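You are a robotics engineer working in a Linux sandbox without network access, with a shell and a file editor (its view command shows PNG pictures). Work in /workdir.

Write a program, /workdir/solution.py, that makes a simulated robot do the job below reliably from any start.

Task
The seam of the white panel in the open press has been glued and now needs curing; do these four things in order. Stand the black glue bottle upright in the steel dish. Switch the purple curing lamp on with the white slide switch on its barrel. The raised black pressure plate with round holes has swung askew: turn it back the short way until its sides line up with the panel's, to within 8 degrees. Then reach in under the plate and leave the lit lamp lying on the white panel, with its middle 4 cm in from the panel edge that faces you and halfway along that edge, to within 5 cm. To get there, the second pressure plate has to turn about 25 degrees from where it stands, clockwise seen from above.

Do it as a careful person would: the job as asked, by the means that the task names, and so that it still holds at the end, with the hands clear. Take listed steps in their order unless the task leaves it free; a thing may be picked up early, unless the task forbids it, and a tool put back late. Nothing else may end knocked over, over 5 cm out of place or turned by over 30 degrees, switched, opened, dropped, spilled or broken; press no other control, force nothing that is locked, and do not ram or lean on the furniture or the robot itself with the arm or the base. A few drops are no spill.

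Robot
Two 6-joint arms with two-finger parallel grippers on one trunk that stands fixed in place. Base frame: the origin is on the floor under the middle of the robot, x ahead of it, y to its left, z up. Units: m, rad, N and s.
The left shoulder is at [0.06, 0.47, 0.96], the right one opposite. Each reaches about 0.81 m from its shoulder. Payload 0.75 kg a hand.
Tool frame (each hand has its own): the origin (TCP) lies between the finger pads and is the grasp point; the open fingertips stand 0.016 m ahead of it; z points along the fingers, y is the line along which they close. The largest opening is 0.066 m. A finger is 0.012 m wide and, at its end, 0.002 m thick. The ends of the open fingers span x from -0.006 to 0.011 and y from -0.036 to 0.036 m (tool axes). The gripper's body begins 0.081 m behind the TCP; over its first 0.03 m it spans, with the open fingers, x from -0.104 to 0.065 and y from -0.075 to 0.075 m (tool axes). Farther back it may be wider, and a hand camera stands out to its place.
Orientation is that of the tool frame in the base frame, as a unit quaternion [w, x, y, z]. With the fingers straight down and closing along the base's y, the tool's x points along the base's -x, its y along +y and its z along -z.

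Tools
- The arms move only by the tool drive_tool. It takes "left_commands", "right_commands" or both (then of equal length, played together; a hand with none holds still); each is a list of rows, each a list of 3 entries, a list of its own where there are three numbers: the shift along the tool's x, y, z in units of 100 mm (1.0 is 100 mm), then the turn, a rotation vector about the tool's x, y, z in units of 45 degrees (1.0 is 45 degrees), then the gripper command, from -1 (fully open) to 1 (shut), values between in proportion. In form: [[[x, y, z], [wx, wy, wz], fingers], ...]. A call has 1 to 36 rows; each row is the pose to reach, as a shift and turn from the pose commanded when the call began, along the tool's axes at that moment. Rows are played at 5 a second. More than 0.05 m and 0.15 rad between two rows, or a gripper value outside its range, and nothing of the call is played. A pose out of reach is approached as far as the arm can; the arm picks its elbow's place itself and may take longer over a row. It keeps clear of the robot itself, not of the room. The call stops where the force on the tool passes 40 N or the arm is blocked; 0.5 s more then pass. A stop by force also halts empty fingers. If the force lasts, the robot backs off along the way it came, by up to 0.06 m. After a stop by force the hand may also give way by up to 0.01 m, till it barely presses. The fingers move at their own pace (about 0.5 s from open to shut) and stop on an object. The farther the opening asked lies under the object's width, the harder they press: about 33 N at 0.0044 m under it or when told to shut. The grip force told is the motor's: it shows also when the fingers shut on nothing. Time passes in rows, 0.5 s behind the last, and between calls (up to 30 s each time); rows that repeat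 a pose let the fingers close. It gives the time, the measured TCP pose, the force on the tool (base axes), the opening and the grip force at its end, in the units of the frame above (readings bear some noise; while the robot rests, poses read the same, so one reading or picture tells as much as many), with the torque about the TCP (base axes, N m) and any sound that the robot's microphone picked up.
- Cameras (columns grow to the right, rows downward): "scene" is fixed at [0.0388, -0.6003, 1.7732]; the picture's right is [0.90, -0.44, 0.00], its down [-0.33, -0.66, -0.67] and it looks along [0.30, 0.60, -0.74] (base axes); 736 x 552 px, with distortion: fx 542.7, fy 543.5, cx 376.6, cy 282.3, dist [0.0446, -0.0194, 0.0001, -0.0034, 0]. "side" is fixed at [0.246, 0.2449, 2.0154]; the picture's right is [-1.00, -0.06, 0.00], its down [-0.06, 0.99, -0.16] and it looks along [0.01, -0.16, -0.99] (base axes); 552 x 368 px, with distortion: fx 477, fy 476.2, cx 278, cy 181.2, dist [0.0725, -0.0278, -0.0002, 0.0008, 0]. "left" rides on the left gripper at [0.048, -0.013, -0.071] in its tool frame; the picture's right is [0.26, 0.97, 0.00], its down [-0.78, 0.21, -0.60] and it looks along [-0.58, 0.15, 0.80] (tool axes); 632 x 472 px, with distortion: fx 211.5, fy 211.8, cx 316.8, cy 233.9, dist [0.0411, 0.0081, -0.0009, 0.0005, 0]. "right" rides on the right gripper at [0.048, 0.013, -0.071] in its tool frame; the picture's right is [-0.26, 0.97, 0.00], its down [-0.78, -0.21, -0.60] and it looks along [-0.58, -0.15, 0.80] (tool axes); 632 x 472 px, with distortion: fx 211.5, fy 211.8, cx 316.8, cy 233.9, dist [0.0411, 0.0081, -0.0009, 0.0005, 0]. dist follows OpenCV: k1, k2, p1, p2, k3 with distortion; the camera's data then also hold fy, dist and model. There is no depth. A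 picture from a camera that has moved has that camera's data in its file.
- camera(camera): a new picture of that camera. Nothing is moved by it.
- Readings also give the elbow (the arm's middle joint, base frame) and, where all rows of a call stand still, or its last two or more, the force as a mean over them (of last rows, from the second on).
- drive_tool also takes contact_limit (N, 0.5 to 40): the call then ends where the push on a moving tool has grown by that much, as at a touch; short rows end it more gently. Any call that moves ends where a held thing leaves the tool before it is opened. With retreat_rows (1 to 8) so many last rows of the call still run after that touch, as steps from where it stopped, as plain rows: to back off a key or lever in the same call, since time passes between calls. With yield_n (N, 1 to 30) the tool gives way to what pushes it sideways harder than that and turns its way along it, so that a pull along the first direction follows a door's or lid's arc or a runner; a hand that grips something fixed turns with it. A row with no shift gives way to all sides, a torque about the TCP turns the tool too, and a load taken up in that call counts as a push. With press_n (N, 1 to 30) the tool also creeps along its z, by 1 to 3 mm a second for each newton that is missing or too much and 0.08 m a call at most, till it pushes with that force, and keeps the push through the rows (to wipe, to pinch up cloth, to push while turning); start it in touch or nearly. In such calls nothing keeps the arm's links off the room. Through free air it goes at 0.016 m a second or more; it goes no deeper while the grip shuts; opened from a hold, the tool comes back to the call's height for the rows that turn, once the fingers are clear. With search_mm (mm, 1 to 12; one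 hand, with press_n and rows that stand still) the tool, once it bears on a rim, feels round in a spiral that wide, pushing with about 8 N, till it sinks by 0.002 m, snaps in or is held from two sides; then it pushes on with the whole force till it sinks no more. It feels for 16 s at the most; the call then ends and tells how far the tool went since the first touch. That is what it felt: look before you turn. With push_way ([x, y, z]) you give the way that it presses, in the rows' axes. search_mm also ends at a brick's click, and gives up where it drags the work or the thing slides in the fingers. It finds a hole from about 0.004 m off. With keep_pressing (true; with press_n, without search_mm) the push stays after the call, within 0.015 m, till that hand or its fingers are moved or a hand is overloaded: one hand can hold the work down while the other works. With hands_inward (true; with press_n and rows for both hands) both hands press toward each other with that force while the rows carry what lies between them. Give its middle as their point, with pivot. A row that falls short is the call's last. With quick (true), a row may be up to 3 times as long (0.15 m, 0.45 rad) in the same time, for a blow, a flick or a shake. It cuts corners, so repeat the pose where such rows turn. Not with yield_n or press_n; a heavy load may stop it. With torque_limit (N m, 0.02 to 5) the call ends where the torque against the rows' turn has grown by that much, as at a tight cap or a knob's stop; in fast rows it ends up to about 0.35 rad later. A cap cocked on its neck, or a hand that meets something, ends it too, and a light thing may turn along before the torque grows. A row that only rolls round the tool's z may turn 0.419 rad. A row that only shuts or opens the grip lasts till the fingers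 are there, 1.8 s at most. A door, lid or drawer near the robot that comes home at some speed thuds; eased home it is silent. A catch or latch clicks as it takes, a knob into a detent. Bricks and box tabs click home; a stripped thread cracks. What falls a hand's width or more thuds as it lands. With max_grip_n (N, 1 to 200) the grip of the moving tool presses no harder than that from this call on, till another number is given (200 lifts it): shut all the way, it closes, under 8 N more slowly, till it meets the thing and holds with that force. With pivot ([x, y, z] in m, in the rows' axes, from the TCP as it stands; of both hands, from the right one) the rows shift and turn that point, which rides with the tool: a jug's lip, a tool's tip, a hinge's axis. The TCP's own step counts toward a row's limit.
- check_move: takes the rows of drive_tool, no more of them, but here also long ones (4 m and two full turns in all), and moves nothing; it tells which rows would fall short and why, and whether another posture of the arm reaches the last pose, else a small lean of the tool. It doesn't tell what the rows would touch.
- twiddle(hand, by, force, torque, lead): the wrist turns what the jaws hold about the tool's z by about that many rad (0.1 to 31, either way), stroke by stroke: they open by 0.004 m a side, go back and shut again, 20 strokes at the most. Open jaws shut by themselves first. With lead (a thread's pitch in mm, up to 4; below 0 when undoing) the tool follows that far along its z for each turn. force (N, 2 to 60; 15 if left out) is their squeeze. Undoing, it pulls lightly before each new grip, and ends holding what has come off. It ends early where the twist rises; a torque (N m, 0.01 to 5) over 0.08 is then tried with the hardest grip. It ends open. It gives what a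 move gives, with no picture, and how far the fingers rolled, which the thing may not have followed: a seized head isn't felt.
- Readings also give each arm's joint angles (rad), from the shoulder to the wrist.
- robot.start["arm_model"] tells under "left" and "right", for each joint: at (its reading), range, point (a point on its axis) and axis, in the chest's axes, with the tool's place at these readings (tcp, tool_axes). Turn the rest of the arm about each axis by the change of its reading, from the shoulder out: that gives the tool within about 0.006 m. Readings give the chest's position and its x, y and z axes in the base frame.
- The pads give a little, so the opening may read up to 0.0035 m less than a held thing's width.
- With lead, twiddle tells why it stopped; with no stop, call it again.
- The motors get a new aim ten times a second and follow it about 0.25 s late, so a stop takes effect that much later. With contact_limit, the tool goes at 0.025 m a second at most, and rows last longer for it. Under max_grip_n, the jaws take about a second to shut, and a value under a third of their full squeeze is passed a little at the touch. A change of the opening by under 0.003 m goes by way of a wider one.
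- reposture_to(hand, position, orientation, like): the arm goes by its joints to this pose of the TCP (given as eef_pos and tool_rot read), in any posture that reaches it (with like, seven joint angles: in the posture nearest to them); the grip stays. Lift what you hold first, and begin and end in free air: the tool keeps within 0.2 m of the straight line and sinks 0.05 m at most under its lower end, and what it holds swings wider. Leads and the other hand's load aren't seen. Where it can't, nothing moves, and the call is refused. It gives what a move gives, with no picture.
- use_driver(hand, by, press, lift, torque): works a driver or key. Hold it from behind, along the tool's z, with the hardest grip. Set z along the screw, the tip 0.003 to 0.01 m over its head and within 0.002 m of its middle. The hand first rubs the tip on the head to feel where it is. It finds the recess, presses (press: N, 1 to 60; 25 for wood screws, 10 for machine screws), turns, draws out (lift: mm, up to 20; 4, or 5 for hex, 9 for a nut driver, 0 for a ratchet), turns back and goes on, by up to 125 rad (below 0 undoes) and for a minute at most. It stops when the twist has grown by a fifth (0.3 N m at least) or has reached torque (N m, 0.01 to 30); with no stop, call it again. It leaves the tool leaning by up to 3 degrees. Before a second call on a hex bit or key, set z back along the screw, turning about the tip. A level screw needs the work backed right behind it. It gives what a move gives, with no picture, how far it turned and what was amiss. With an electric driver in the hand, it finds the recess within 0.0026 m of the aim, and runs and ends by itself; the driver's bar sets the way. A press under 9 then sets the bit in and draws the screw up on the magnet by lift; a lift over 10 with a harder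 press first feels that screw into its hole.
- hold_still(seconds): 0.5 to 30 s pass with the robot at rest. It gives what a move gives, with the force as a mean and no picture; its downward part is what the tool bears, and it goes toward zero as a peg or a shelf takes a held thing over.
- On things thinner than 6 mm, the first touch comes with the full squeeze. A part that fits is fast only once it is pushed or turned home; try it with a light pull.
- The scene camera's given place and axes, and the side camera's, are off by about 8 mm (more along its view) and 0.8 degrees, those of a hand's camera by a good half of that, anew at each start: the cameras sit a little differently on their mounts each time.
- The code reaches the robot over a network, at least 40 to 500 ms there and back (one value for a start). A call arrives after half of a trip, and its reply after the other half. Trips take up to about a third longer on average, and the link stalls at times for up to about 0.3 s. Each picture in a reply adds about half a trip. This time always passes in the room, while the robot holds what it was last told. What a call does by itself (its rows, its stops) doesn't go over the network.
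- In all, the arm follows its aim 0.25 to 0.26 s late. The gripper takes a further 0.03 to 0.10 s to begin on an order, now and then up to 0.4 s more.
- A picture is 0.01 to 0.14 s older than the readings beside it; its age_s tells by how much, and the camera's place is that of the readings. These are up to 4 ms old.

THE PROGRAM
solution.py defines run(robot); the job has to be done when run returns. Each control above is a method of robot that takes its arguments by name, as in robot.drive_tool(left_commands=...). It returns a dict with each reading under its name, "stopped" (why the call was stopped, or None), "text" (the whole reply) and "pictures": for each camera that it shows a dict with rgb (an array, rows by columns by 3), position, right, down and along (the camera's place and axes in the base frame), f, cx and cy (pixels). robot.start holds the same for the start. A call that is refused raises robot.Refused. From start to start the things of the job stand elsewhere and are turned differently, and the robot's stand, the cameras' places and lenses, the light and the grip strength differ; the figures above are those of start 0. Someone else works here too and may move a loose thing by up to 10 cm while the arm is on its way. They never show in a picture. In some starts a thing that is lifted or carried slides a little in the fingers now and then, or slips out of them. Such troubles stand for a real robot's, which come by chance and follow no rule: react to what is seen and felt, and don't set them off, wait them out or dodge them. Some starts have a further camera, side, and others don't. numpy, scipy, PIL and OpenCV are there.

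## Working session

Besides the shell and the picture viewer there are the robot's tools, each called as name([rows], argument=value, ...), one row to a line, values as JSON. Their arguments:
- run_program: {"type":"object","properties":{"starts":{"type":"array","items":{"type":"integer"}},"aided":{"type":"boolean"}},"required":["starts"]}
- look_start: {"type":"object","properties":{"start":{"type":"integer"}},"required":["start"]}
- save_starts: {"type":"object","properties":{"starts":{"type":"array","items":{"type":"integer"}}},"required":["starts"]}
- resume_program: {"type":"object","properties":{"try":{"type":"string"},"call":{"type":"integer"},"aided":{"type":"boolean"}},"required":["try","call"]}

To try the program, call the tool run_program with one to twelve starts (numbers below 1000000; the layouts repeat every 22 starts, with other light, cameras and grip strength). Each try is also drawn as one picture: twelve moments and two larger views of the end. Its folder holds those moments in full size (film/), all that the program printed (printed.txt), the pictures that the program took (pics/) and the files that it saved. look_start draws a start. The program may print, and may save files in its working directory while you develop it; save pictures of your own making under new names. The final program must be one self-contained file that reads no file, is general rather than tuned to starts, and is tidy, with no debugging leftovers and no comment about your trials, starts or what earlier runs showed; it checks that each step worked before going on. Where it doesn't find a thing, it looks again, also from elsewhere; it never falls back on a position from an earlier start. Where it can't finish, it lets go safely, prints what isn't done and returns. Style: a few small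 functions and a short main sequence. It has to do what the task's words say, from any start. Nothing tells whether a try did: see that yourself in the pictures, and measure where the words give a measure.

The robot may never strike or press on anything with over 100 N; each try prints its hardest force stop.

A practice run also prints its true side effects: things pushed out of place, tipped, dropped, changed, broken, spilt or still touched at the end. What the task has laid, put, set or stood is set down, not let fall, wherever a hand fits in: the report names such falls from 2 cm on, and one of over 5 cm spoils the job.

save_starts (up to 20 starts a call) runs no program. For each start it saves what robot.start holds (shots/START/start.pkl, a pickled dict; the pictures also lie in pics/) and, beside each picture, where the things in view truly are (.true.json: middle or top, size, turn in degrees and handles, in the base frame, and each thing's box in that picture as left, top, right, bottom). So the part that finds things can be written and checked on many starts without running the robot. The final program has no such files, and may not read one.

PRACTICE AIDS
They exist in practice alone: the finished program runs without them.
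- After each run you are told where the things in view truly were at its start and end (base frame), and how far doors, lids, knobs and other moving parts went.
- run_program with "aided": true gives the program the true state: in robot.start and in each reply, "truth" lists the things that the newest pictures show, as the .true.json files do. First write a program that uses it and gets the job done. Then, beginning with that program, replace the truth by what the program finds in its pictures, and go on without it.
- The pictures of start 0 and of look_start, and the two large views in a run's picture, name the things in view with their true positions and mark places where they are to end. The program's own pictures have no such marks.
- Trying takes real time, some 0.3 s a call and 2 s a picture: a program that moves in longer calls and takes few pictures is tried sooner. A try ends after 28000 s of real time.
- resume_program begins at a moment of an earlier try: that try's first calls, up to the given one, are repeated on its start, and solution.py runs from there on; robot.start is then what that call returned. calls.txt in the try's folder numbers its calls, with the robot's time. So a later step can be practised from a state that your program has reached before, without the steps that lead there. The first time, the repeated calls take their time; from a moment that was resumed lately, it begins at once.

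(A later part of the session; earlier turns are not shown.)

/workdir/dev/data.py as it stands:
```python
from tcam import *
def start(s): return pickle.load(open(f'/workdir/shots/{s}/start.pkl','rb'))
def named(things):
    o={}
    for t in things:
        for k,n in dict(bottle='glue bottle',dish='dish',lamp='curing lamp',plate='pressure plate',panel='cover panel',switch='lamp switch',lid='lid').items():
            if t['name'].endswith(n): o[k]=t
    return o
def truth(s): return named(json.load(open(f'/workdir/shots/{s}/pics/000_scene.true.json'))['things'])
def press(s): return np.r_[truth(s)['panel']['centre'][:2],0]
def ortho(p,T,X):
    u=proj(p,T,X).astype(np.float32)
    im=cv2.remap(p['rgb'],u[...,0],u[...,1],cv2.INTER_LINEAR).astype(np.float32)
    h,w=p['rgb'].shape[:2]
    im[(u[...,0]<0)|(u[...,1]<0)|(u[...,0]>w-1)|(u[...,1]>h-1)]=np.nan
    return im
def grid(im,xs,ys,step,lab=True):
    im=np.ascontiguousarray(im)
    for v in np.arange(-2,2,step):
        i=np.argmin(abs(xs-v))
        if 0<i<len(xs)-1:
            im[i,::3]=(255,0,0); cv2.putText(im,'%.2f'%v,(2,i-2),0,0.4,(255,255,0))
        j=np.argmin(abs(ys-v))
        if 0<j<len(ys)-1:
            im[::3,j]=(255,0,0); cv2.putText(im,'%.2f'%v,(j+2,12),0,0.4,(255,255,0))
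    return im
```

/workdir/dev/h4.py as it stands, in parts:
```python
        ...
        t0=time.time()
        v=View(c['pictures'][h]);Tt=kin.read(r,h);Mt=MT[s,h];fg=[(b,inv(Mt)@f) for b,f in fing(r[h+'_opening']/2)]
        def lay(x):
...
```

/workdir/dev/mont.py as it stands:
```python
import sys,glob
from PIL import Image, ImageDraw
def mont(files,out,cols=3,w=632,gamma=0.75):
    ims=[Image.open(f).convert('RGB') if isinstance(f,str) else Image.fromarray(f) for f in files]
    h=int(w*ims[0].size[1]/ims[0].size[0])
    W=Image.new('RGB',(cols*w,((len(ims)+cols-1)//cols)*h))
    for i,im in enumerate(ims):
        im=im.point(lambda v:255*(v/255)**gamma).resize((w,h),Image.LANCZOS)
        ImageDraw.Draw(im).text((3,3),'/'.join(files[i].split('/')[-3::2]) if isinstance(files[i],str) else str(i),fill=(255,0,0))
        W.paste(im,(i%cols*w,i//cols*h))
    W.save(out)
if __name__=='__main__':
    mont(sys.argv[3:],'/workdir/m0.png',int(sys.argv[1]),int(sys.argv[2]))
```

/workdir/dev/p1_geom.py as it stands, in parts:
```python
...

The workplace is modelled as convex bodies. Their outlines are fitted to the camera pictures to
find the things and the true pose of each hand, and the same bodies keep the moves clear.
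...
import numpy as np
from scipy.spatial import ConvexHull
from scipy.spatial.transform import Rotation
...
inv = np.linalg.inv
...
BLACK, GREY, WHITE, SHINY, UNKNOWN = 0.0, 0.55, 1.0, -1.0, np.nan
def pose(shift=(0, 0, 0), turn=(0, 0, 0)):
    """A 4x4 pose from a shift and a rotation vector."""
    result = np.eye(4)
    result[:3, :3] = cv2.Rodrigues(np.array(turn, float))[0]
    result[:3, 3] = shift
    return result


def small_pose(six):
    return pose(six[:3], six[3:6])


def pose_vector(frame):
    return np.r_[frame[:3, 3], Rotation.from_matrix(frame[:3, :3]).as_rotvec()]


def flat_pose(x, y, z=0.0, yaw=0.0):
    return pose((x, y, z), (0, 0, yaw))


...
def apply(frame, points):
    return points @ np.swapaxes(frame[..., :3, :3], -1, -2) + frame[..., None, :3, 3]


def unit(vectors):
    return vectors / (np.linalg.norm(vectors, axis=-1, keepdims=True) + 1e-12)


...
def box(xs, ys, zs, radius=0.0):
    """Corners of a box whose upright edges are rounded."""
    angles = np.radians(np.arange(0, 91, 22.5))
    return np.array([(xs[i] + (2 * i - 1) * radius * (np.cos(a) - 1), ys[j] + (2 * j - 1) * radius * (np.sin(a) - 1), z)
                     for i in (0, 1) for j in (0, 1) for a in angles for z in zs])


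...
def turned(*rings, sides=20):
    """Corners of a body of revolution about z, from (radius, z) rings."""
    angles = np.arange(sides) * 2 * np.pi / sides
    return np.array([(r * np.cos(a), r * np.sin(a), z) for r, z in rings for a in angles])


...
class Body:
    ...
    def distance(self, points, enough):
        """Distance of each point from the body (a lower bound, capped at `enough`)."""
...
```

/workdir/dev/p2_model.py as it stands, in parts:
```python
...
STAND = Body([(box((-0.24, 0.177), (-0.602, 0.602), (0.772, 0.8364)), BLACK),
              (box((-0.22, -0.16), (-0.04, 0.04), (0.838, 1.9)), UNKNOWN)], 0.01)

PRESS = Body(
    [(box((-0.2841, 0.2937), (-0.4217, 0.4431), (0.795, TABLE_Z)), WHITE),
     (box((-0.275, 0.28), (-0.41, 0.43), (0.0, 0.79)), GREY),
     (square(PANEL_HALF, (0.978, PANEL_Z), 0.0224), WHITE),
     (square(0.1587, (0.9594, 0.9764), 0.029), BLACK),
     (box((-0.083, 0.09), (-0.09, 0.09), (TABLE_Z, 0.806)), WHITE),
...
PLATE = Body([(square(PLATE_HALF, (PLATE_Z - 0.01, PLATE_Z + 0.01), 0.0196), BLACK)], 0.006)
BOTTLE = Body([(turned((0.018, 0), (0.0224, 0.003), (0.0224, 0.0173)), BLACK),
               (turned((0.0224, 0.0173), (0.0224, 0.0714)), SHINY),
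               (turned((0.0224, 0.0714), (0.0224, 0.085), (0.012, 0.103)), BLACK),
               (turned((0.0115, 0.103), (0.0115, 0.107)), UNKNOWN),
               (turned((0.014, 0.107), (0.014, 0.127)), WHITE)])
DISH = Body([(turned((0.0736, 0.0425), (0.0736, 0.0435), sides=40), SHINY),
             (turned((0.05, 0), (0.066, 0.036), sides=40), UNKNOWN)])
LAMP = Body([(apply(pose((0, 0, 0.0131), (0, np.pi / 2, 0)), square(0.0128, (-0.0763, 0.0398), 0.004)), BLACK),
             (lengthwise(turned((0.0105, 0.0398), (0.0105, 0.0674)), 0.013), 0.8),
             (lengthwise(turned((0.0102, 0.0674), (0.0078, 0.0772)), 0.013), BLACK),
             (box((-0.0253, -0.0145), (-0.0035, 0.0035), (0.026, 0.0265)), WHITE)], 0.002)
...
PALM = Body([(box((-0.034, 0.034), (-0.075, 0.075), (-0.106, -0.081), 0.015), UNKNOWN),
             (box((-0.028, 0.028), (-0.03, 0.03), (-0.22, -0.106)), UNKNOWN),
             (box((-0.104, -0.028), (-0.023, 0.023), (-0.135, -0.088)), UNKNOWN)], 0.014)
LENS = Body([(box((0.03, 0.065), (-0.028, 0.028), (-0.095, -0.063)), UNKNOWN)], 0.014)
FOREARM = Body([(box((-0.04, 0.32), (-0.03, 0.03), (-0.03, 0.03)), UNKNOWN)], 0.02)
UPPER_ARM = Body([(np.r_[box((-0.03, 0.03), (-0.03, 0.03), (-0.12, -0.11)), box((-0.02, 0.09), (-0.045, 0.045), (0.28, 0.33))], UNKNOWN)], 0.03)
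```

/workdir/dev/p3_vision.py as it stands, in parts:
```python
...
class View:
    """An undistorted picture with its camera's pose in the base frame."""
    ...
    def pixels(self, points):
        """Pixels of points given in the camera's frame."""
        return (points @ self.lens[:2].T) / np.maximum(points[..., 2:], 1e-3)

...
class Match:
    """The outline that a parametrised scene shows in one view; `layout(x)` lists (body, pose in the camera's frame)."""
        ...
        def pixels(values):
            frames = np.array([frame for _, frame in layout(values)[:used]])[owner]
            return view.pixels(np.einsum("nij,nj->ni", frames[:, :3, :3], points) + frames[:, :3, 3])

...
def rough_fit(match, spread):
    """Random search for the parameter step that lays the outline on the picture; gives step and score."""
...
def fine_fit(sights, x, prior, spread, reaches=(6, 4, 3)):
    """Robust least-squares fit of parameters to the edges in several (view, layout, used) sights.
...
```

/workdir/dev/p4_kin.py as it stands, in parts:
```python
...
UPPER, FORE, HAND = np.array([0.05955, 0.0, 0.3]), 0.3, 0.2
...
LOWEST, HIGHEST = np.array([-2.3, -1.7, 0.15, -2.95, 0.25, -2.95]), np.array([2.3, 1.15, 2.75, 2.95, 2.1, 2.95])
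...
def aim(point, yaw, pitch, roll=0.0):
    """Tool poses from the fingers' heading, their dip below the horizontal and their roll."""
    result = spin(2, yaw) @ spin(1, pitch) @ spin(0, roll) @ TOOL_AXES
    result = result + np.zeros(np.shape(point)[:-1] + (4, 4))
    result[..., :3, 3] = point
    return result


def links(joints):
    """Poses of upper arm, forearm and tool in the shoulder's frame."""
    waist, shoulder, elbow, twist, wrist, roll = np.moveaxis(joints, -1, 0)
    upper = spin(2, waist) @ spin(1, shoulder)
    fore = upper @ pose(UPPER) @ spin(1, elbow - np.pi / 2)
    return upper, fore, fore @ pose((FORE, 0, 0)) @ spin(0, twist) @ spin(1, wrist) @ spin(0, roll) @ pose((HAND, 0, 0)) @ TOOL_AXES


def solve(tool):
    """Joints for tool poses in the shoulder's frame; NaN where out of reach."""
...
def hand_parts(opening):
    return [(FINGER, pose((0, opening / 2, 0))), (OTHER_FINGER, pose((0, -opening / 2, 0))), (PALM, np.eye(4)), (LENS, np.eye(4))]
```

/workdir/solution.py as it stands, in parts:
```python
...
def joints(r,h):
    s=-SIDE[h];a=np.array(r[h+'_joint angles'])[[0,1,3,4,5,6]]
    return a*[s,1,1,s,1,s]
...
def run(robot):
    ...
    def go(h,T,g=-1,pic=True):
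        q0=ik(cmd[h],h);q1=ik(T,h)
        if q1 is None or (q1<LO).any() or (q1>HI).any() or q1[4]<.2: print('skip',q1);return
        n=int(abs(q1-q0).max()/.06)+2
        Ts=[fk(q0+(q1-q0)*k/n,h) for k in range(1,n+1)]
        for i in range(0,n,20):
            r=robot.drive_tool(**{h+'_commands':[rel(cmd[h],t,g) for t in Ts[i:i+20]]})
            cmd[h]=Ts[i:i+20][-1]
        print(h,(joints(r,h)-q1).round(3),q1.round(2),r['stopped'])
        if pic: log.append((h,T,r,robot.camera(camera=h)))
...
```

```bash
cd /workdir/dev; sed -i 's/^from scipy.spatial import ConvexHull/from scipy.sparse.csgraph import dijkstra\nfrom scipy.spatial import ConvexHull/' p1_geom.py
cat > p5_arm.py <<'E'

# ---------------------------------------------------------------- the arms

OPEN, AMPLE = 0.066, 0.03
FRICTION = np.array([0.002, 0.011, 0.007, 0.003, 0.004, 0.004])
OFFSET_SPREAD = np.diag([0.03, 0.025, 0.025, 0.06, 0.03, 0.035]) ** 2
MOUNT_SPREAD = np.diag([0.004, 0.004, 0.008, 0.005, 0.005, 0.005]) ** 2


class Setback(Exception):
    """A step did not go as planned and has to be looked at again."""


def gap(points, scene):
    """Least distance from each set of points to a list of (body, pose)."""
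    flat = points.reshape(-1, 3)
    distances = [body.distance(apply(inv(frame), flat), AMPLE) for body, frame in scene]
    return np.min(distances, 0).reshape(points.shape[:2]).min(1)


def seen_from(camera, scene):
    to_camera = inv(camera)
    return [(body, to_camera @ frame) for body, frame in scene]


class Arm:
    """One arm. Its poses are true ones in the press's frame; `places` maps each known body to its pose there."""

    def __init__(self, robot, name, places):
        self.robot, self.name, self.places, self.side = robot, name, places, 1 if name == "left" else -1
        self.shoulder = places[STAND] @ pose((0.06, 0.47 * self.side, 0.96))
        self.offsets, self.spread, self.looks = np.zeros(6), OFFSET_SPREAD, 0
        self.fingers, self.held, self.other = OPEN, None, None
        self.read(robot.start)
        self.command, self.slack = self.reading, np.zeros(6)
        self.mount = self.calibrated_mount(View(robot.start["pictures"][name]))

    def read(self, reply):
        mirror = -self.side
        self.reading = np.delete(reply[self.name + "_joint angles"], 2) * [mirror, 1, 1, mirror, 1, mirror]
        self.opening, self.reply = reply[self.name + "_opening"], reply

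    @property
    def joints(self):
        return self.reading + self.offsets

    def tool(self, joints=None):
        return self.shoulder @ links(self.joints if joints is None else joints)[2]

    def reach(self, tools):
        return solve(inv(self.shoulder) @ tools)

    def bodies(self):
        upper, fore, tool = self.shoulder @ np.array(links(self.joints))
        return [(UPPER_ARM, upper), (FOREARM, fore)] + [(body, tool @ frame) for body, frame in hand_parts(self.opening)]

    def calibrated_mount(self, view):
        """The hand camera's pose on the tool, corrected by where it shows the fingers."""
        stated, fingers = inv(pose((0.06, 0.47 * self.side, 0.96)) @ links(self.reading)[2]) @ view.pose, hand_parts(self.opening)[:2]
        stated = kin_mount(self.name)

        def layout(x):
            return seen_from(stated @ small_pose(x), fingers)

        x = rough_fit(Match(view, layout, 2, np.zeros(6)), MOUNT_SPREAD)[0]
        x += rough_fit(Match(view, layout, 2, x), MOUNT_SPREAD / 4)[0]
        return stated @ small_pose(fine_fit([(view, layout, 2)], x, np.zeros(6), MOUNT_SPREAD, (8, 6, 4, 3, 2))[0])

    def look(self):
        """Take a picture, and correct the joint offsets by where it shows the fixed furniture."""
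        view = View(self.robot.camera(camera=self.name)["pictures"][self.name])
        view.hiders = hand_parts(self.opening)[:2]
        scene = list(self.places.items()) + self.other.bodies()
        near = seen_from(self.mount, view.hiders + ([self.held] if self.held else []))

        def layout(offsets):
            return seen_from(self.tool(self.reading + offsets) @ self.mount, scene) + near

        x, spread = self.offsets, self.spread
        for scale in (1, 1 / 9):
            x = x + rough_fit(Match(view, layout, 3, x), spread * scale)[0]
        x, spread, found, share = fine_fit([(view, layout, 3)], x, self.offsets, spread, (6, 4, 3, 3))
        debug("look", self, view, layout, x, found, share)
        if found > 60 and share > 0.3:
            self.offsets, self.spread, self.looks = x, spread + OFFSET_SPREAD * 0.003, self.looks + 1
        view.pose = self.tool() @ self.mount
        view.hiders = self.bodies()[2:4] + self.other.bodies()
        return view

    def clearance(self, joints, opening=None, held=None, touching=(), floor=None):
        """Free space around the arm in each posture (negative if out of reach).

        Fingers and the held thing may meet the bodies in `touching` and a support at height `floor`.
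        """
        result = np.full(len(joints), -1.0)
        frames = np.array(links(joints))
        wrist = frames[2, :, :2, 3] - HAND * frames[2, :, :2, 2]
        valid = np.flatnonzero(((joints > LOWEST) & (joints < HIGHEST)).all(1) & (np.linalg.norm(wrist, axis=1) > 0.11))
        held = held or self.held
        grasping = hand_parts(self.opening if opening is None else opening)[:2] + ([held] if held else [])
        tips = np.vstack([apply(frame, body.skin) for body, frame in grasping])
        scene = [(body, frame) for body, frame in self.places.items() if not held or body is not held[0]] + self.other.bodies()
        for some in np.array_split(valid, range(200, len(valid), 200)) if len(valid) else []:
            upper, fore, tool = self.shoulder @ frames[:, some]
            soft = apply(tool, tips)
            if floor is not None:
                soft[..., 2] = soft[..., 2].clip(floor + AMPLE)
            hard = np.hstack([apply(tool, PALM.skin), apply(tool, LENS.skin), apply(fore, FOREARM.skin), apply(upper, UPPER_ARM.skin)])
            result[some] = np.minimum(gap(hard, scene), gap(soft, [item for item in scene if item[0] not in touching]))
        return result

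    def drive(self, commands, **options):
        """Play commanded postures as rows."""
        steps = inv(links(self.command)[2]) @ links(np.array(commands))[2]
        grip = 1 - 2 * self.fingers / OPEN
        rows = [[(10 * six[:3]).tolist(), (six[3:] * 4 / np.pi).tolist(), grip] for six in map(pose_vector, steps)]
        self.read(self.robot.drive_tool(**{self.name + "_commands": rows}, **options))
        self.command = commands[-1]
        if self.reply["stopped"]:
            self.command, self.slack = self.reading, np.zeros(6)
            raise Setback(f"the {self.name} arm was stopped: {self.reply['stopped']}")

    def follow(self, path, pace=0.03):
        """Move through postures, each joint's command leading by the friction that holds it back."""
        path = np.vstack([self.joints, path])
        tools = links(path)[2]
        turns = Rotation.from_matrix(np.swapaxes(tools[:-1, :3, :3], 1, 2) @ tools[1:, :3, :3]).magnitude()
        lengths = np.max([np.linalg.norm(np.diff(tools[:, :3, 3], axis=0), axis=1), 0.3 * turns, 0.3 * abs(np.diff(path, axis=0)).max(1)], 0)
        along = np.r_[0, np.cumsum(lengths)]
        marks = np.linspace(0, along[-1], int(along[-1] / pace) + 2)
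        path = np.transpose([np.interp(marks, along, joint) for joint in path.T])
        lead, commands = self.command - path[0] - FRICTION * self.slack, []
        for before, after in zip(path, path[1:]):
            self.slack = np.clip(self.slack + (after - before) / 0.001, -1, 1)
            commands.append(after + lead + FRICTION * self.slack)
        self.spread = self.spread + OFFSET_SPREAD * 0.02 * min(along[-1], 1)
        for first in range(0, len(commands), 24):
            self.drive(commands[first:first + 24])

    def glide(self, tool, pace=0.012):
        """Move the tool along a straight line."""
        start = self.tool()
        shift, turn = np.split(pose_vector(inv(start) @ tool), 2)
        path = self.reach(np.array([start @ pose(shift * part, turn * part) for part in np.linspace(0.1, 1, 10)]))
        if not (abs(np.diff(np.vstack([self.joints, path]), axis=0)) < 0.3).all():
            raise Setback(f"the {self.name} arm cannot follow a straight line there")
        self.follow(path, pace)

    def miss(self, tool):
        """How far the tool is from a pose, a turn counting by its effect a hand's length away."""
        return np.linalg.norm(pose_vector(inv(self.tool()) @ tool) * [1, 1, 1, 0.1, 0.1, 0.1])

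    def settle(self, tool, tolerance=0.002):
        """Glide to a pose in free air, and work off what friction and sag leave of the way."""
        for _ in range(5):
            if self.miss(tool) > tolerance:
                self.glide(tool)
        debug("settle", self, tool)

    def grip(self, opening):
        self.fingers = opening
        self.drive([self.command] * 4)

    def go(self, tool, **contact):
        """Move to a pose by a free way."""
        goal = self.reach(tool)
        scatter = np.array([0.25, 0.3, 0.25, 0.4, 0.3, 0.4])
        self.follow(self.route(self.joints, goal, lambda joints: joints, scatter, **contact))

    def route(self, start, goal, to_joints, scatter, **contact):
        """Postures along the shortest clear way between two coordinate vectors, over random waypoints."""
        random = np.random.default_rng(0)
        ends = to_joints(np.array([start, goal]))
        end_points, end_room = self.tool(ends)[:, None, :3, 3], self.clearance(ends, **contact)[:, None]

        def clear(joints, margin):
            away = np.linalg.norm(self.tool(joints)[:, :3, 3] - end_points, axis=2)
            room = self.clearance(joints, **contact)
            return (room > -1) & (room > np.minimum(margin, (end_room - 0.002 + 5 * margin * away).min(0)))

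        def line(a, b):
            return to_joints(np.linspace(a, b, int(10 * abs((b - a) / scatter).max()) + 3))

        for margin, count in ((0.022, 0), (0.022, 400), (0.014, 800), (0.007, 800)):
            nodes = start + random.uniform(-0.1, 1.1, (count, 1)).clip(0, 1) * (goal - start)
            nodes += random.normal(size=nodes.shape) * scatter * random.uniform(0.2, 1.5, (count, 1))
            nodes = np.vstack([start, goal, nodes[clear(to_joints(nodes), margin)][:120]])
            costs, checked = np.linalg.norm((nodes[:, None] - nodes) / scatter, axis=2) + 0.1, set()
            for _ in range(250):
                after, way = dijkstra(costs, indices=1, return_predecessors=True)[1], [0]
                while after[way[-1]] >= 0:
                    way.append(after[way[-1]])
                if way[-1] != 1:
                    break
                for a, b in (leg for leg in zip(way, way[1:]) if leg not in checked):
                    joints = line(nodes[a], nodes[b])
                    if not ((abs(np.diff(joints, axis=0)) < 0.25).all() and clear(joints[1:-1], margin).all()):
                        costs[a, b] = costs[b, a] = np.inf
                        break
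                    checked.add((a, b))
                else:
                    debug("route", self, margin, way)
                    return np.vstack([line(nodes[a], nodes[b]) for a, b in zip(way, way[1:])])
        raise Setback(f"no free way for the {self.name} arm")

E
cat > dbg.py <<'E'

import pickle
LOG = []
def kin_mount(h):
    s = 1 if h == "left" else -1
    along, right = unit(np.array([-.577, s * .1525, .8023])), unit(np.array([s * .2555, .9668, 0]))
    T = np.eye(4); T[:3] = np.c_[right, np.cross(along, right), along, [.048, -s * .013, -.0707]]
    return T
def debug(kind, *a):
    if kind == "look":
        arm, view, layout, x, found, share = a
        d = pose_vector(inv(arm.tool()) @ arm.tool(arm.reading + x))
        print("look", arm.name[0], "d", (d * ([1000] * 3 + [57.3] * 3)).round(1), round(found), round(share, 2))
    if kind == "settle":
        print("settle", round(a[0].miss(a[1]) * 1000, 1))
    if kind == "route" and len(a[2]) > 2:
        print("route", a[1], len(a[2]))
class Tap:
    def __init__(self, robot):
        self.robot, self.start, self.truth = robot, robot.start, robot.start.get("truth")
        self.Refused = robot.Refused
    def __getattr__(self, name):
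        def call(**k):
            r = getattr(self.robot, name)(**k)
            LOG.append((name, k, r))
            if r.get("truth"): self.truth = r["truth"]
            return r
        return call
def named(things):
    o = {}
    for t in things:
        for k, n in dict(bottle='glue bottle', dish='dish', lamp='curing lamp', plate='pressure plate', panel='cover panel', switch='lamp switch').items():
            if t['name'].endswith(n): o[k] = t
    return o
def true_places(things):
    tr = named(things); base = inv(flat_pose(*tr['panel']['centre'][:2]))
    places = {PRESS: np.eye(4), STAND: base, PLATE: flat_pose(0, 0, 0, np.radians(tr['plate']['now']))}
    for k, b in (('bottle', BOTTLE), ('dish', DISH), ('lamp', LAMP)):
        if k in tr: places[b] = base @ flat_pose(*tr[k]['centre'][:2], .8, np.radians(tr[k]['yaw']))
    return places
def choices(*values):
    return np.array(list(itertools.product(*values)), float).T
E
cat > x1.py <<'E'

r_ = np.radians
def run(robot):
    robot = Tap(robot)
    try:
        main(robot)
    finally:
        pickle.dump((robot.start, LOG), open("log.pkl", "wb"))
def best(arm, tools, cost=0, **k):
    c = arm.clearance(arm.reach(tools), **k); i = np.argmax(c - cost); return tools[i], c[i], i
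def main(robot):
    places = true_places(robot.start["truth"])
    L, R = Arm(robot, "left", places), Arm(robot, "right", places); L.other, R.other = R, L
    arm = L
    for a in [(-.3, .25, 1.08, -45, 70, 0), (-.28, .2, 1.03, -30, 25, 170), (-.27, .05, .93, -20, 25, 0), (-.22, .2, .92, -60, 25, 0)]:
        T = aim(a[:3], *r_(a[3:]))
        c = arm.clearance(arm.reach(T)[None])[0]
        if c < .015: T = aim(a[:3], *r_(np.multiply(a[3:], [1, 1, -1]))); c = arm.clearance(arm.reach(T)[None])[0]
        if c < .015: print("skip", a, c); continue
        arm.go(T); arm.look()
    lamp = places[LAMP]
    yaw, pitch, roll = r_(choices(range(-120, 90, 10), [55, 65, 75, 85], range(-180, 180, 30)))
    T = aim(apply(lamp, np.array([.006, 0, .033]))[0], yaw, pitch, roll)
    tip = np.array([(x, y, .016) for x in (-.0017, .0079) for y in (-.003, .003)])
    h = tip @ T[:, 2, :3].T; w = np.exp(-(h - h.min(0)) / .001); c = (w / w.sum(0)).T @ tip
    T[:, :3, 3] -= np.einsum("nij,nj->ni", T[:, :3, :3], c)
    T, c, i = best(arm, T, -.01 * pitch + .003 * abs(arm.reach(T) - arm.joints).sum(1).clip(0, 9), opening=0, touching=[LAMP]) if 0 else best(arm, T, np.nan_to_num(-.01 * pitch + .001 * abs(arm.reach(T) - arm.joints).sum(1)), opening=0, touching=[LAMP])
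    print("push", c, np.degrees([yaw[i], pitch[i], roll[i]]))
    arm.grip(0)
    arm.go(pose((0, 0, .04)) @ T); arm.look()
    arm.settle(pose((0, 0, .012)) @ T); arm.look()
    arm.settle(pose((0, 0, .006)) @ T)
    def rep(s):
        print(s, (apply(inv(lamp), arm.tool()[:3, 3])[0] * 1000 - apply(inv(lamp), T[:3, 3])[0] * 1000).round(1), np.round(arm.reply["left_contact_force"], 1))
    rep("above")
    for k in range(5):
        arm.glide(pose((0, 0, -.006)) @ arm.tool()); rep("down")
    arm.look()
    for k in range(5):
        arm.glide(pose(lamp[:3, 0] * .005) @ arm.tool()); rep("slide")
        robot.camera(camera="left"); t = named(robot.truth); print(t.get("switch", {}).get("now"), t.get("lamp", {}).get("centre"))
    arm.glide(pose((0, 0, .06)) @ arm.tool()); arm.look(); robot.camera(camera="scene")
E
cat > build.sh <<'E'
#!/bin/sh
cd /workdir/dev; cat p1_geom.py p2_model.py p3_vision.py p4_kin.py p5_arm.py "$@" > ../solution.py
E
chmod +x build.sh; ./build.sh dbg.py x1.py; python3 -c "
import sys;sys.path.insert(0,'..');import solution"
```

```text
(no output)
```

run_program(starts=[2], aided=true)

```text
start 2: the program crashed; ended at 2 s after 1 calls; force stops 0; side effects: none; picture: runs/005_start2/film.png
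truly, at the start (base frame, m): glue bottle middle [0.383, 0.091, 0.861], turned 29.0 degrees; kitting dish middle [0.36, 0.246, 0.821], turned 152.0 degrees; curing lamp switch middle [0.307, -0.053, 0.83], slid to 0.0 (shut 0.0, open 0.008); second pressure plate middle [0.504, -0.057, 1.109], turned to 25.0 degrees (shut 0.0, open 360.0); curing lamp middle [0.304, -0.046, 0.813], turned -67.0 degrees; finished cover panel middle [0.504, -0.057, 0.981], turned 0.0 degrees; second full-turn button middle [0.532, 0.419, 1.223], slid to -0.0 (shut 0.0, open 0.004); second speed switch middle [0.54, 0.504, 1.227], turned to 90.0 degrees (shut 0.0, open 90.0); second front lifting shoe middle [0.504, -0.197, 0.968], slid to -0.0 (shut 0.0, open 0.022); lid middle [0.383, 0.091, 0.918], turned 29.0 degrees; second back lifting shoe middle [0.504, 0.083, 0.968], slid to -0.0 (shut 0.0, open 0.022)
truly, at the end (base frame, m): glue bottle middle [0.383, 0.091, 0.861], turned 29.0 degrees; kitting dish middle [0.36, 0.246, 0.821], turned 152.0 degrees; curing lamp switch middle [0.307, -0.053, 0.83], slid to 0.0 (shut 0.0, open 0.008); second pressure plate middle [0.504, -0.057, 1.109], turned to 25.0 degrees (shut 0.0, open 360.0); curing lamp middle [0.304, -0.046, 0.813], turned -67.0 degrees; finished cover panel middle [0.504, -0.057, 0.981], turned 0.0 degrees; second full-turn button middle [0.532, 0.419, 1.223], slid to -0.0 (shut 0.0, open 0.004); second speed switch middle [0.54, 0.504, 1.227], turned to 90.0 degrees (shut 0.0, open 90.0); second front lifting shoe middle [0.504, -0.197, 0.968], slid to -0.0 (shut 0.0, open 0.022); lid middle [0.383, 0.091, 0.918], turned 29.0 degrees; second back lifting shoe middle [0.504, 0.083, 0.968], slid to -0.0 (shut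 0.0, open 0.022)
truly, parts that move: curing lamp switch slides from 0 (shut) to 8 (open) mm: 0 at the start, 0 to 0 on the way, 0 at the end; second pressure plate turns from 0 (shut) to 360 (open) degrees: 25 at the start, 25 to 25 on the way, 25 at the end; second full-turn button slides from 0 (shut) to 4 (open) mm: -0 at the start, -0 to -0 on the way, -0 at the end; second speed switch turns from 0 (shut) to 90 (open) degrees: 90 at the start, 90 to 90 on the way, 90 at the end; second front lifting shoe slides from 0 (shut) to 22 (open) mm: -0 at the start, -0 to -0 on the way, -0 at the end; second back lifting shoe slides from 0 (shut) to 22 (open) mm: -0 at the start, -0 to -0 on the way, -0 at the end
skip (-0.3, 0.25, 1.08, -45, 70, 0) 0.0008286505115897569
skip (-0.28, 0.2, 1.03, -30, 25, 170) -4.9835618742943844e-05
skip (-0.27, 0.05, 0.93, -20, 25, 0) 0.002403093409939272
skip (-0.22, 0.2, 0.92, -60, 25, 0) -1.0
push 0.024760971397312787 [10. 55. 90.]
Traceback (most recent call last):
  File "solution.py", line 640, in run
    main(robot)
    ~~~~^^^^^^^
  File "solution.py", line 664, in main
    arm.go(pose((0, 0, .04)) @ T); arm.look()
    ~~~~~~^^^^^^^^^^^^^^^^^^^^^^^
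  File "solution.py", line 555, in go
    self.follow(self.route(self.joints, goal, lambda joints: joints, scatter, **contact))
                ~~~~~~~~~~^^^^^^^^^^^^^^^^^^^^^^^^^^^^^^^^^^^^^^^^^^^^^^^^^^^^^^^^^^^^^^
  File "solution.py", line 591, in route
    raise Setback(f"no free way for the {self.name} arm")
<run_path>.Setback: no free way for the left arm
```

```bash
cd /workdir/dev
cat > mock.py <<'E'
import sys,copy,json,time
import numpy as np
from data import start
def load(*files):
    g={}
    exec(compile(''.join(open('/workdir/dev/'+f).read() for f in ('p1_geom.py','p2_model.py','p3_vision.py','p4_kin.py','p5_arm.py')+files),'/workdir/solution.py','exec'),g);return g
class Mock:
    class Refused(Exception): pass
    def __init__(s,g,n):
        s.g=g;s.start=start(n);s.start['truth']=json.load(open(f'/workdir/shots/{n}/pics/000_scene.true.json'))['things']
        s.r={k:v for k,v in s.start.items() if k not in('pictures','truth')};s.r['stopped']=None;s.rows=0;s.calls=0
    def drive_tool(s,**k):
        g=s.g;s.calls+=1
        for h,m in(('left',-1),('right',1)):
            if h+'_commands' in k:
                sg=np.array([m,1,1,m,1,m]);T=g['links'](np.delete(s.r[h+'_joint angles'],2)*sg)[2];p=np.eye(4)
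                assert len(k[h+'_commands'])<=36
                for a,b,c in k[h+'_commands']:
                    D=g['pose'](np.array(a)/10,np.array(b)*np.pi/4);d=g['pose_vector'](np.linalg.inv(p)@D);p=D;s.rows+=1
                    assert np.linalg.norm(d[:3])<.05 and np.linalg.norm(d[3:])<.15,d
                s.r[h+'_joint angles']=list(np.insert(g['solve'](T@D)*sg,2,0));s.r[h+'_opening']=(1-c)*.033
        return dict(s.r)
    def camera(s,camera): return dict(pictures=s.start['pictures'])
E
cat > t1.py <<'E'
from mock import *
g=load('dbg.py','x1.py');globals().update(g)
rb=Mock(g,2);pl=true_places(rb.start['truth']);L,R=Arm(rb,'left',pl),Arm(rb,'right',pl);L.other=R
u=L.tool() ;fr=L.shoulder@np.array(links(L.reach(aim((-.3,.25,1.08),*np.radians([-45,70,0])))))
print('upper arm to stand',gap(apply(fr[0],UPPER_ARM.skin)[None],[(STAND,pl[STAND])]))
E
python3 t1.py
python3 - <<'E'
s=open('p2_model.py').read()
s=s.replace("box((-0.03, 0.03), (-0.03, 0.03), (-0.12, -0.11))","box((-0.03, 0.03), (-0.03, 0.03), (0.0, 0.01))")
s=s.replace('''(0.838, 1.9)), UNKNOWN)], 0.01)''','''(0.838, 1.9)), UNKNOWN)]
             + [(turned((0.11, 0.8364), (0.07, 0.9), sides=10) + [0.06, y, 0], UNKNOWN) for y in (-0.47, 0.47)], 0.01)''')
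open('p2_model.py','w').write(s)
E
cat > t1.py <<'E'
from mock import *
g=load('dbg.py','x1.py');g['Arm'].look=lambda s:None
t=time.time();g['main'](g['Tap'](Mock(g,2)));print(time.time()-t)
E
python3 t1.py
```

```text
upper arm to stand [0.00082865]
skip (-0.22, 0.2, 0.92, -60, 25, 0) -1.0
push 0.028551151312518674 [ 0. 55. 90.]
settle 4.4
settle 5.3
above [3.3 0.9 9.7] [-0.3  0.2  0.5]
down [-0.1  2.3  0. ] [-0.3  0.2  0.5]
down [-0.1  2.3 -6. ] [-0.3  0.2  0.5]
down [ -0.1   2.3 -12. ] [-0.3  0.2  0.5]
down [ -0.1   2.3 -18. ] [-0.3  0.2  0.5]
down [ -0.1   2.3 -24. ] [-0.3  0.2  0.5]
slide [  6.9   1.6 -20.3] [-0.3  0.2  0.5]
0.0 [0.304, -0.046, 0.813]
slide [ 11.9   1.6 -20.3] [-0.3  0.2  0.5]
0.0 [0.304, -0.046, 0.813]
slide [ 16.9   1.6 -20.3] [-0.3  0.2  0.5]
0.0 [0.304, -0.046, 0.813]
slide [ 21.9   1.6 -20.3] [-0.3  0.2  0.5]
0.0 [0.304, -0.046, 0.813]
slide [ 26.9   1.6 -20.3] [-0.3  0.2  0.5]
0.0 [0.304, -0.046, 0.813]
0.33533644676208496
```

```bash
cd /workdir/dev; ./build.sh dbg.py x1.py; wc -l ../solution.py
```

```text
677 ../solution.py
```

run_program(starts=[2], aided=true)

```text
start 2: the program ran to its end; ended at 48 s after 38 calls; force stops 0; side effects: none; picture: runs/006_start2/film.png
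truly, at the start (base frame, m): glue bottle middle [0.383, 0.091, 0.861], turned 29.0 degrees; kitting dish middle [0.36, 0.246, 0.821], turned 152.0 degrees; curing lamp switch middle [0.307, -0.053, 0.83], slid to 0.0 (shut 0.0, open 0.008); second pressure plate middle [0.504, -0.057, 1.109], turned to 25.0 degrees (shut 0.0, open 360.0); curing lamp middle [0.304, -0.046, 0.813], turned -67.0 degrees; finished cover panel middle [0.504, -0.057, 0.981], turned 0.0 degrees; second full-turn button middle [0.532, 0.419, 1.223], slid to -0.0 (shut 0.0, open 0.004); second speed switch middle [0.54, 0.504, 1.227], turned to 90.0 degrees (shut 0.0, open 90.0); second front lifting shoe middle [0.504, -0.197, 0.968], slid to -0.0 (shut 0.0, open 0.022); lid middle [0.383, 0.091, 0.918], turned 29.0 degrees; second back lifting shoe middle [0.504, 0.083, 0.968], slid to -0.0 (shut 0.0, open 0.022)
truly, at the end (base frame, m): glue bottle middle [0.383, 0.091, 0.861], turned 29.0 degrees; kitting dish middle [0.36, 0.246, 0.821], turned 152.0 degrees; curing lamp switch middle [0.32, -0.08, 0.83], slid to 0.008 (shut 0.0, open 0.008); second pressure plate middle [0.504, -0.057, 1.109], turned to 25.0 degrees (shut 0.0, open 360.0); curing lamp middle [0.314, -0.065, 0.813], turned -67.0 degrees; finished cover panel middle [0.504, -0.057, 0.981], turned 0.0 degrees; second left lifting shoe middle [0.364, -0.057, 0.968], slid to -0.0 (shut 0.0, open 0.022); lid middle [0.383, 0.091, 0.918], turned 29.0 degrees; second turntable middle [0.504, -0.057, 0.944], turned to 0.0 degrees (shut 0.0, open 360.0); second front lifting shoe middle [0.504, -0.197, 0.968], slid to -0.0 (shut 0.0, open 0.022); second back lifting shoe middle [0.504, 0.083, 0.968], slid to -0.0 (shut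 0.0, open 0.022); second right lifting shoe middle [0.644, -0.057, 0.968], slid to -0.0 (shut 0.0, open 0.022); second press ram middle [0.502, -0.057, 1.217], slid to 0.11 (shut -0.008, open 0.11)
truly, parts that move: curing lamp switch slides from 0 (shut) to 8 (open) mm: 0 at the start, 0 to 8 on the way, 8 at the end; second pressure plate turns from 0 (shut) to 360 (open) degrees: 25 at the start, 25 to 25 on the way, 25 at the end; second full-turn button slides from 0 (shut) to 4 (open) mm: -0 at the start, -0 to -0 on the way, -0 at the end; second speed switch turns from 0 (shut) to 90 (open) degrees: 90 at the start, 90 to 90 on the way, 90 at the end; second front lifting shoe slides from 0 (shut) to 22 (open) mm: -0 at the start, -0 to -0 on the way, -0 at the end; second back lifting shoe slides from 0 (shut) to 22 (open) mm: -0 at the start, -0 to -0 on the way, -0 at the end; second left lifting shoe slides from 0 (shut) to 22 (open) mm: -0 at the start, -0 to -0 on the way, -0 at the end; second turntable turns from 0 (shut) to 360 (open) degrees: 0 at the start, 0 to 0 on the way, 0 at the end
look l d [ 2.1  3.6  0.7  0.5  1.1 -2.1] 252 0.71
look l d [ 0.1  3.  -1.  -0.7  0.1  0.1] 198 0.8
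look l d [-1.3 -0.9 -0.5  0.1 -0.4 -0.4] 123 0.63
skip (-0.22, 0.2, 0.92, -60, 25, 0) -1.0
push 0.028551151312518674 [ 0. 55. 90.]
look l d [-0.6 -2.6 -1.2  0.4 -0.1  0. ] 36 0.52
settle 0.9
look l d [-0.9 -2.5 -1.4  0.3 -0.1  0.2] 30 0.51
settle 1.9
above [-0.4 -0.5  7.6] [0.5 3.1 2.7]
down [-0.4 -0.9  6.2] [-1.5  3.2  4.7]
down [ 0.6 -1.   1. ] [-1.7  1.9  5.8]
down [ 2.5 -1.6  0.2] [-0.4 -2.  10.2]
down [ 4.7 -1.  -0.3] [-0.7 -4.1 12.5]
down [ 6.8 -1.8  0. ] [-1.2 -0.4 14.9]
look l d [-1.7 -3.6 -2.9  0.4 -0.2  0.2] 28 0.79
slide [10.6 -0.8  0.8] [-6.4 19.8 13.9]
0.008 [0.305, -0.048, 0.813]
slide [15.9 -0.3  0.6] [-7.1 19.5 14.3]
0.008 [0.308, -0.052, 0.813]
slide [20.8  0.2  0.4] [-6.1 21.8 13.7]
0.008 [0.31, -0.057, 0.813]
slide [26.3  0.3  0.1] [-6.9 21.6 13.4]
0.008 [0.312, -0.062, 0.813]
slide [30.6  0.8  0.4] [-6.7 22.6 13.7]
0.008 [0.314, -0.066, 0.813]
look l d [-1.9 -4.1 -3.   0.5 -0.3  0.2] 28 0.76
```

```bash
cd /workdir/dev; ls ../runs/006_start2/pics | grep png | tr '\n' ' '; python3 -c "
from mont import mont
import glob
f=sorted(glob.glob('../runs/006_start2/pics/*.png'));f=[x for x in f if '000_' not in x]
mont([f[i] for i in (1,2,3,4,5,6,-3,-2,-1)],'../m0.png',3,632)"
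```

```text
000_left.png 000_right.png 000_scene.png 000_side.png 002_left.png 006_left.png 010_left.png 014_left.png 021_left.png 030_left.png 032_left.png 034_left.png 037_left.png 039_left.png 041_left.png 043_left.png 045_scene.png 
```

View /workdir/m0.png

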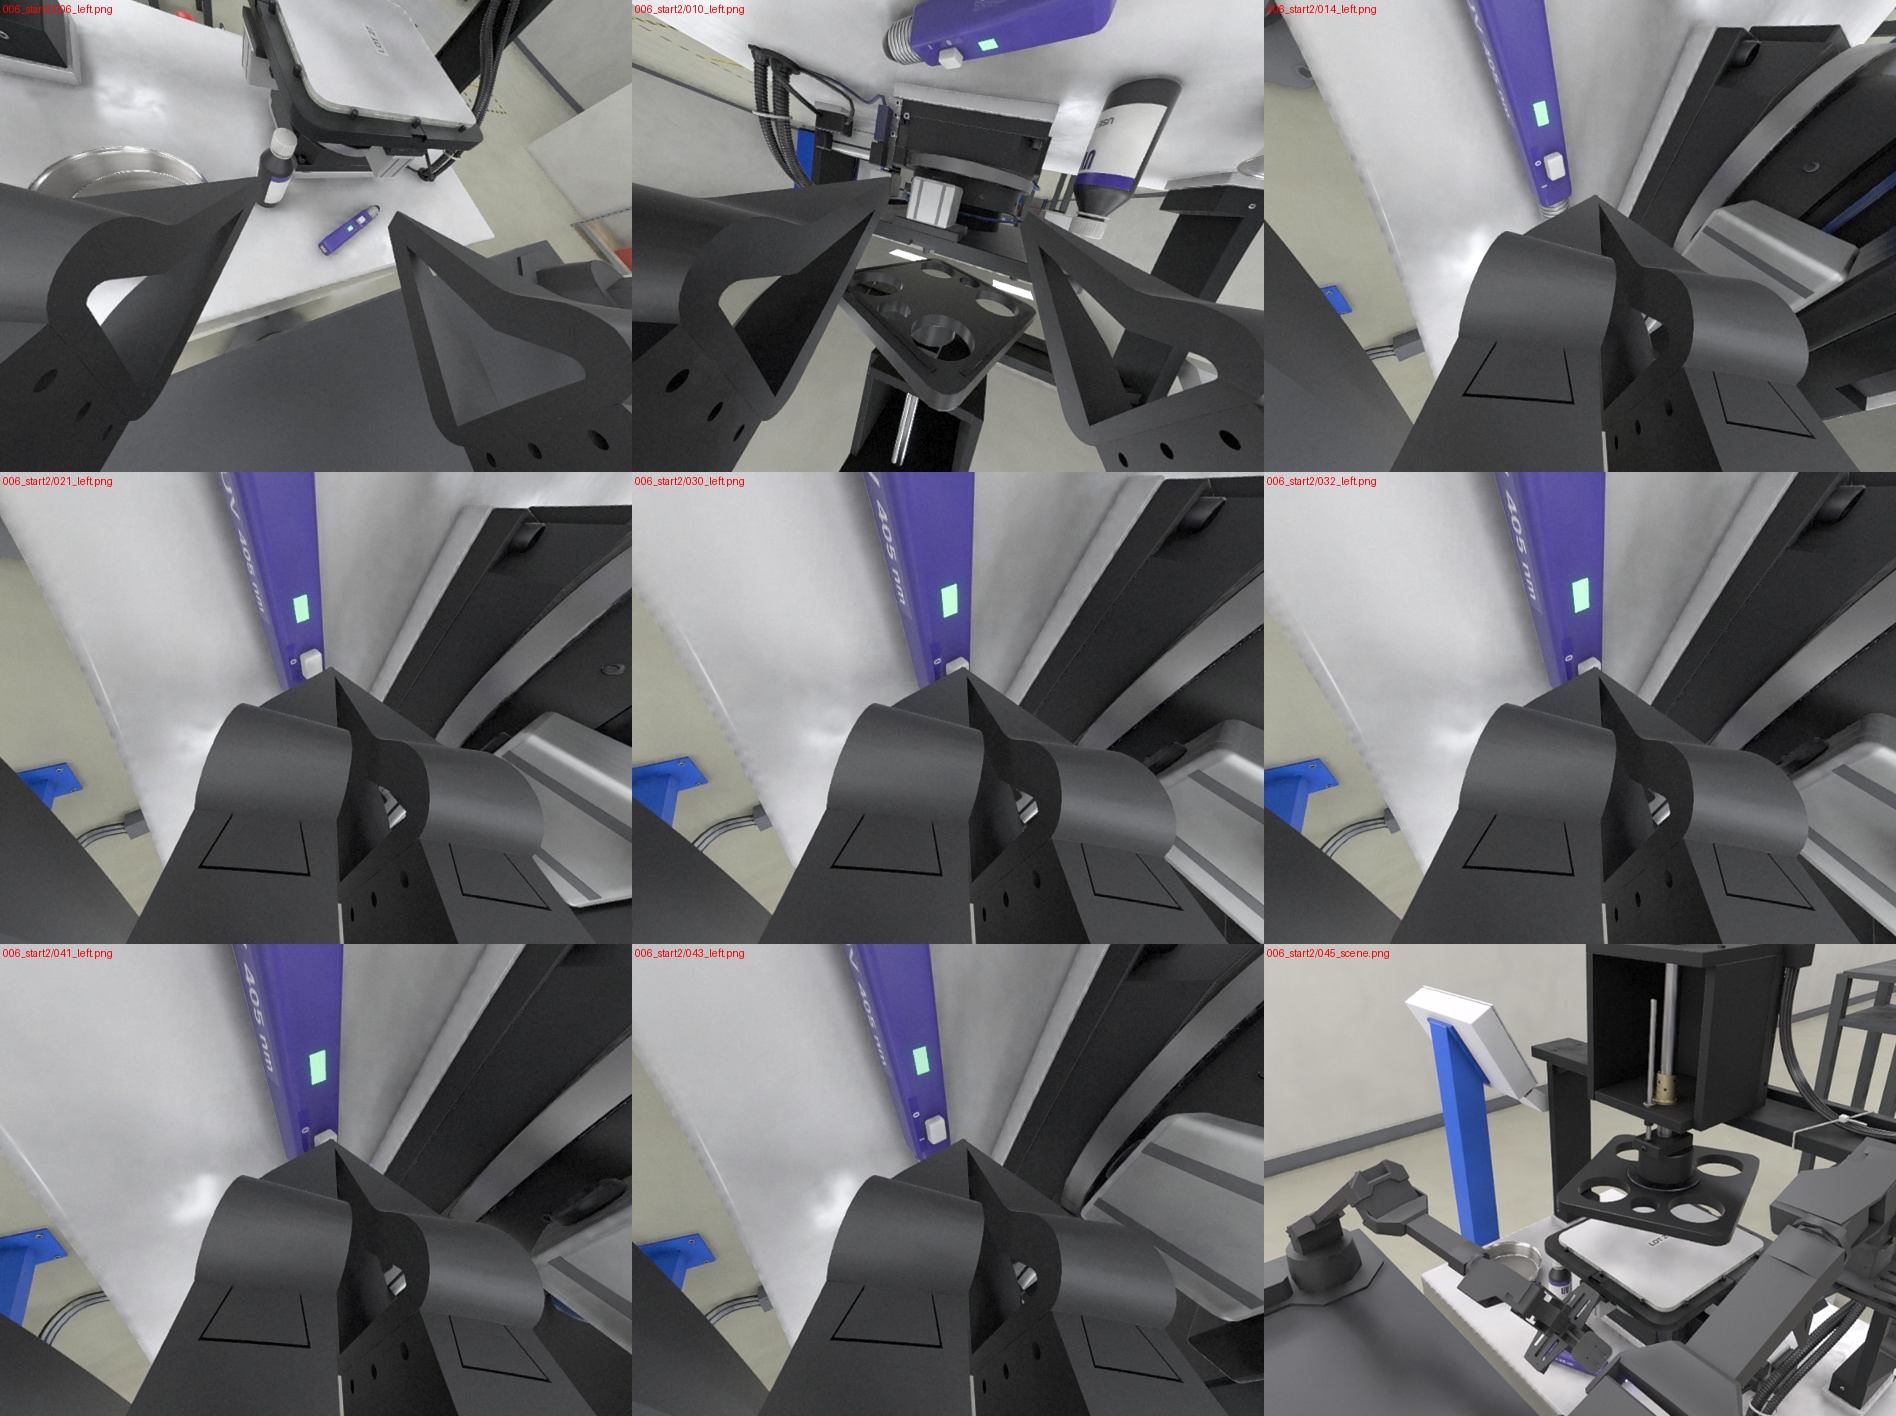

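```bash
cd /workdir/dev
cat > rp.py <<'E'
from mock import *
import pickle
from mont import mont
g=load('dbg.py');globals().update(g)
class Rep:
    def __init__(s,st): s.start=st
    def camera(s,camera): return s.pic
def replay(run):
    st,L=pickle.load(open(f'../runs/{run}/log.pkl','rb'));rb=Rep(st);pl=true_places(st['truth'])
    A={h:Arm(rb,h,pl) for h in('left','right')};A['left'].other,A['right'].other=A['right'],A['left'];V=[]
    for n,k,r in L:
        if n=='drive_tool':
            for a in A.values(): a.read(r)
        elif n=='camera' and k['camera'] in A: rb.pic=r;V.append(A[k['camera']].look())
    return V,pl
def wire(v,scene,sc=2,gam=.55):
    im=cv2.resize((255*np.clip(v.rgb/1.1,0,1)**gam).astype(np.uint8),None,fx=sc,fy=sc,interpolation=cv2.INTER_CUBIC)
    for b,f in scene:
        P=apply(inv(v.pose)@f,b.points);k=P[:,2]>.02
        for u,i in zip((v.pixels(P[k])+.5)*sc-.5,b.part[k]):
            if abs(u).max()<5000: cv2.circle(im,(int(u[0]),int(u[1])),1,[(255,0,0),(0,255,0),(0,160,255),(255,255,0),(255,0,255)][i%5],-1)
    return im
if __name__=='__main__':
    V,pl=replay('006_start2')
    mont([wire(V[2],pl.items(),4)[100:1300,600:2200][::-1,::-1].copy(),wire(V[2],[],4)[100:1300,600:2200][::-1,::-1].copy(),wire(V[3],pl.items(),3),wire(V[1],pl.items(),4)[:1200,600:2200]],'../m0.png',2,960,1)
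E
python3 rp.py >/dev/null
```

```text
(no output)
```

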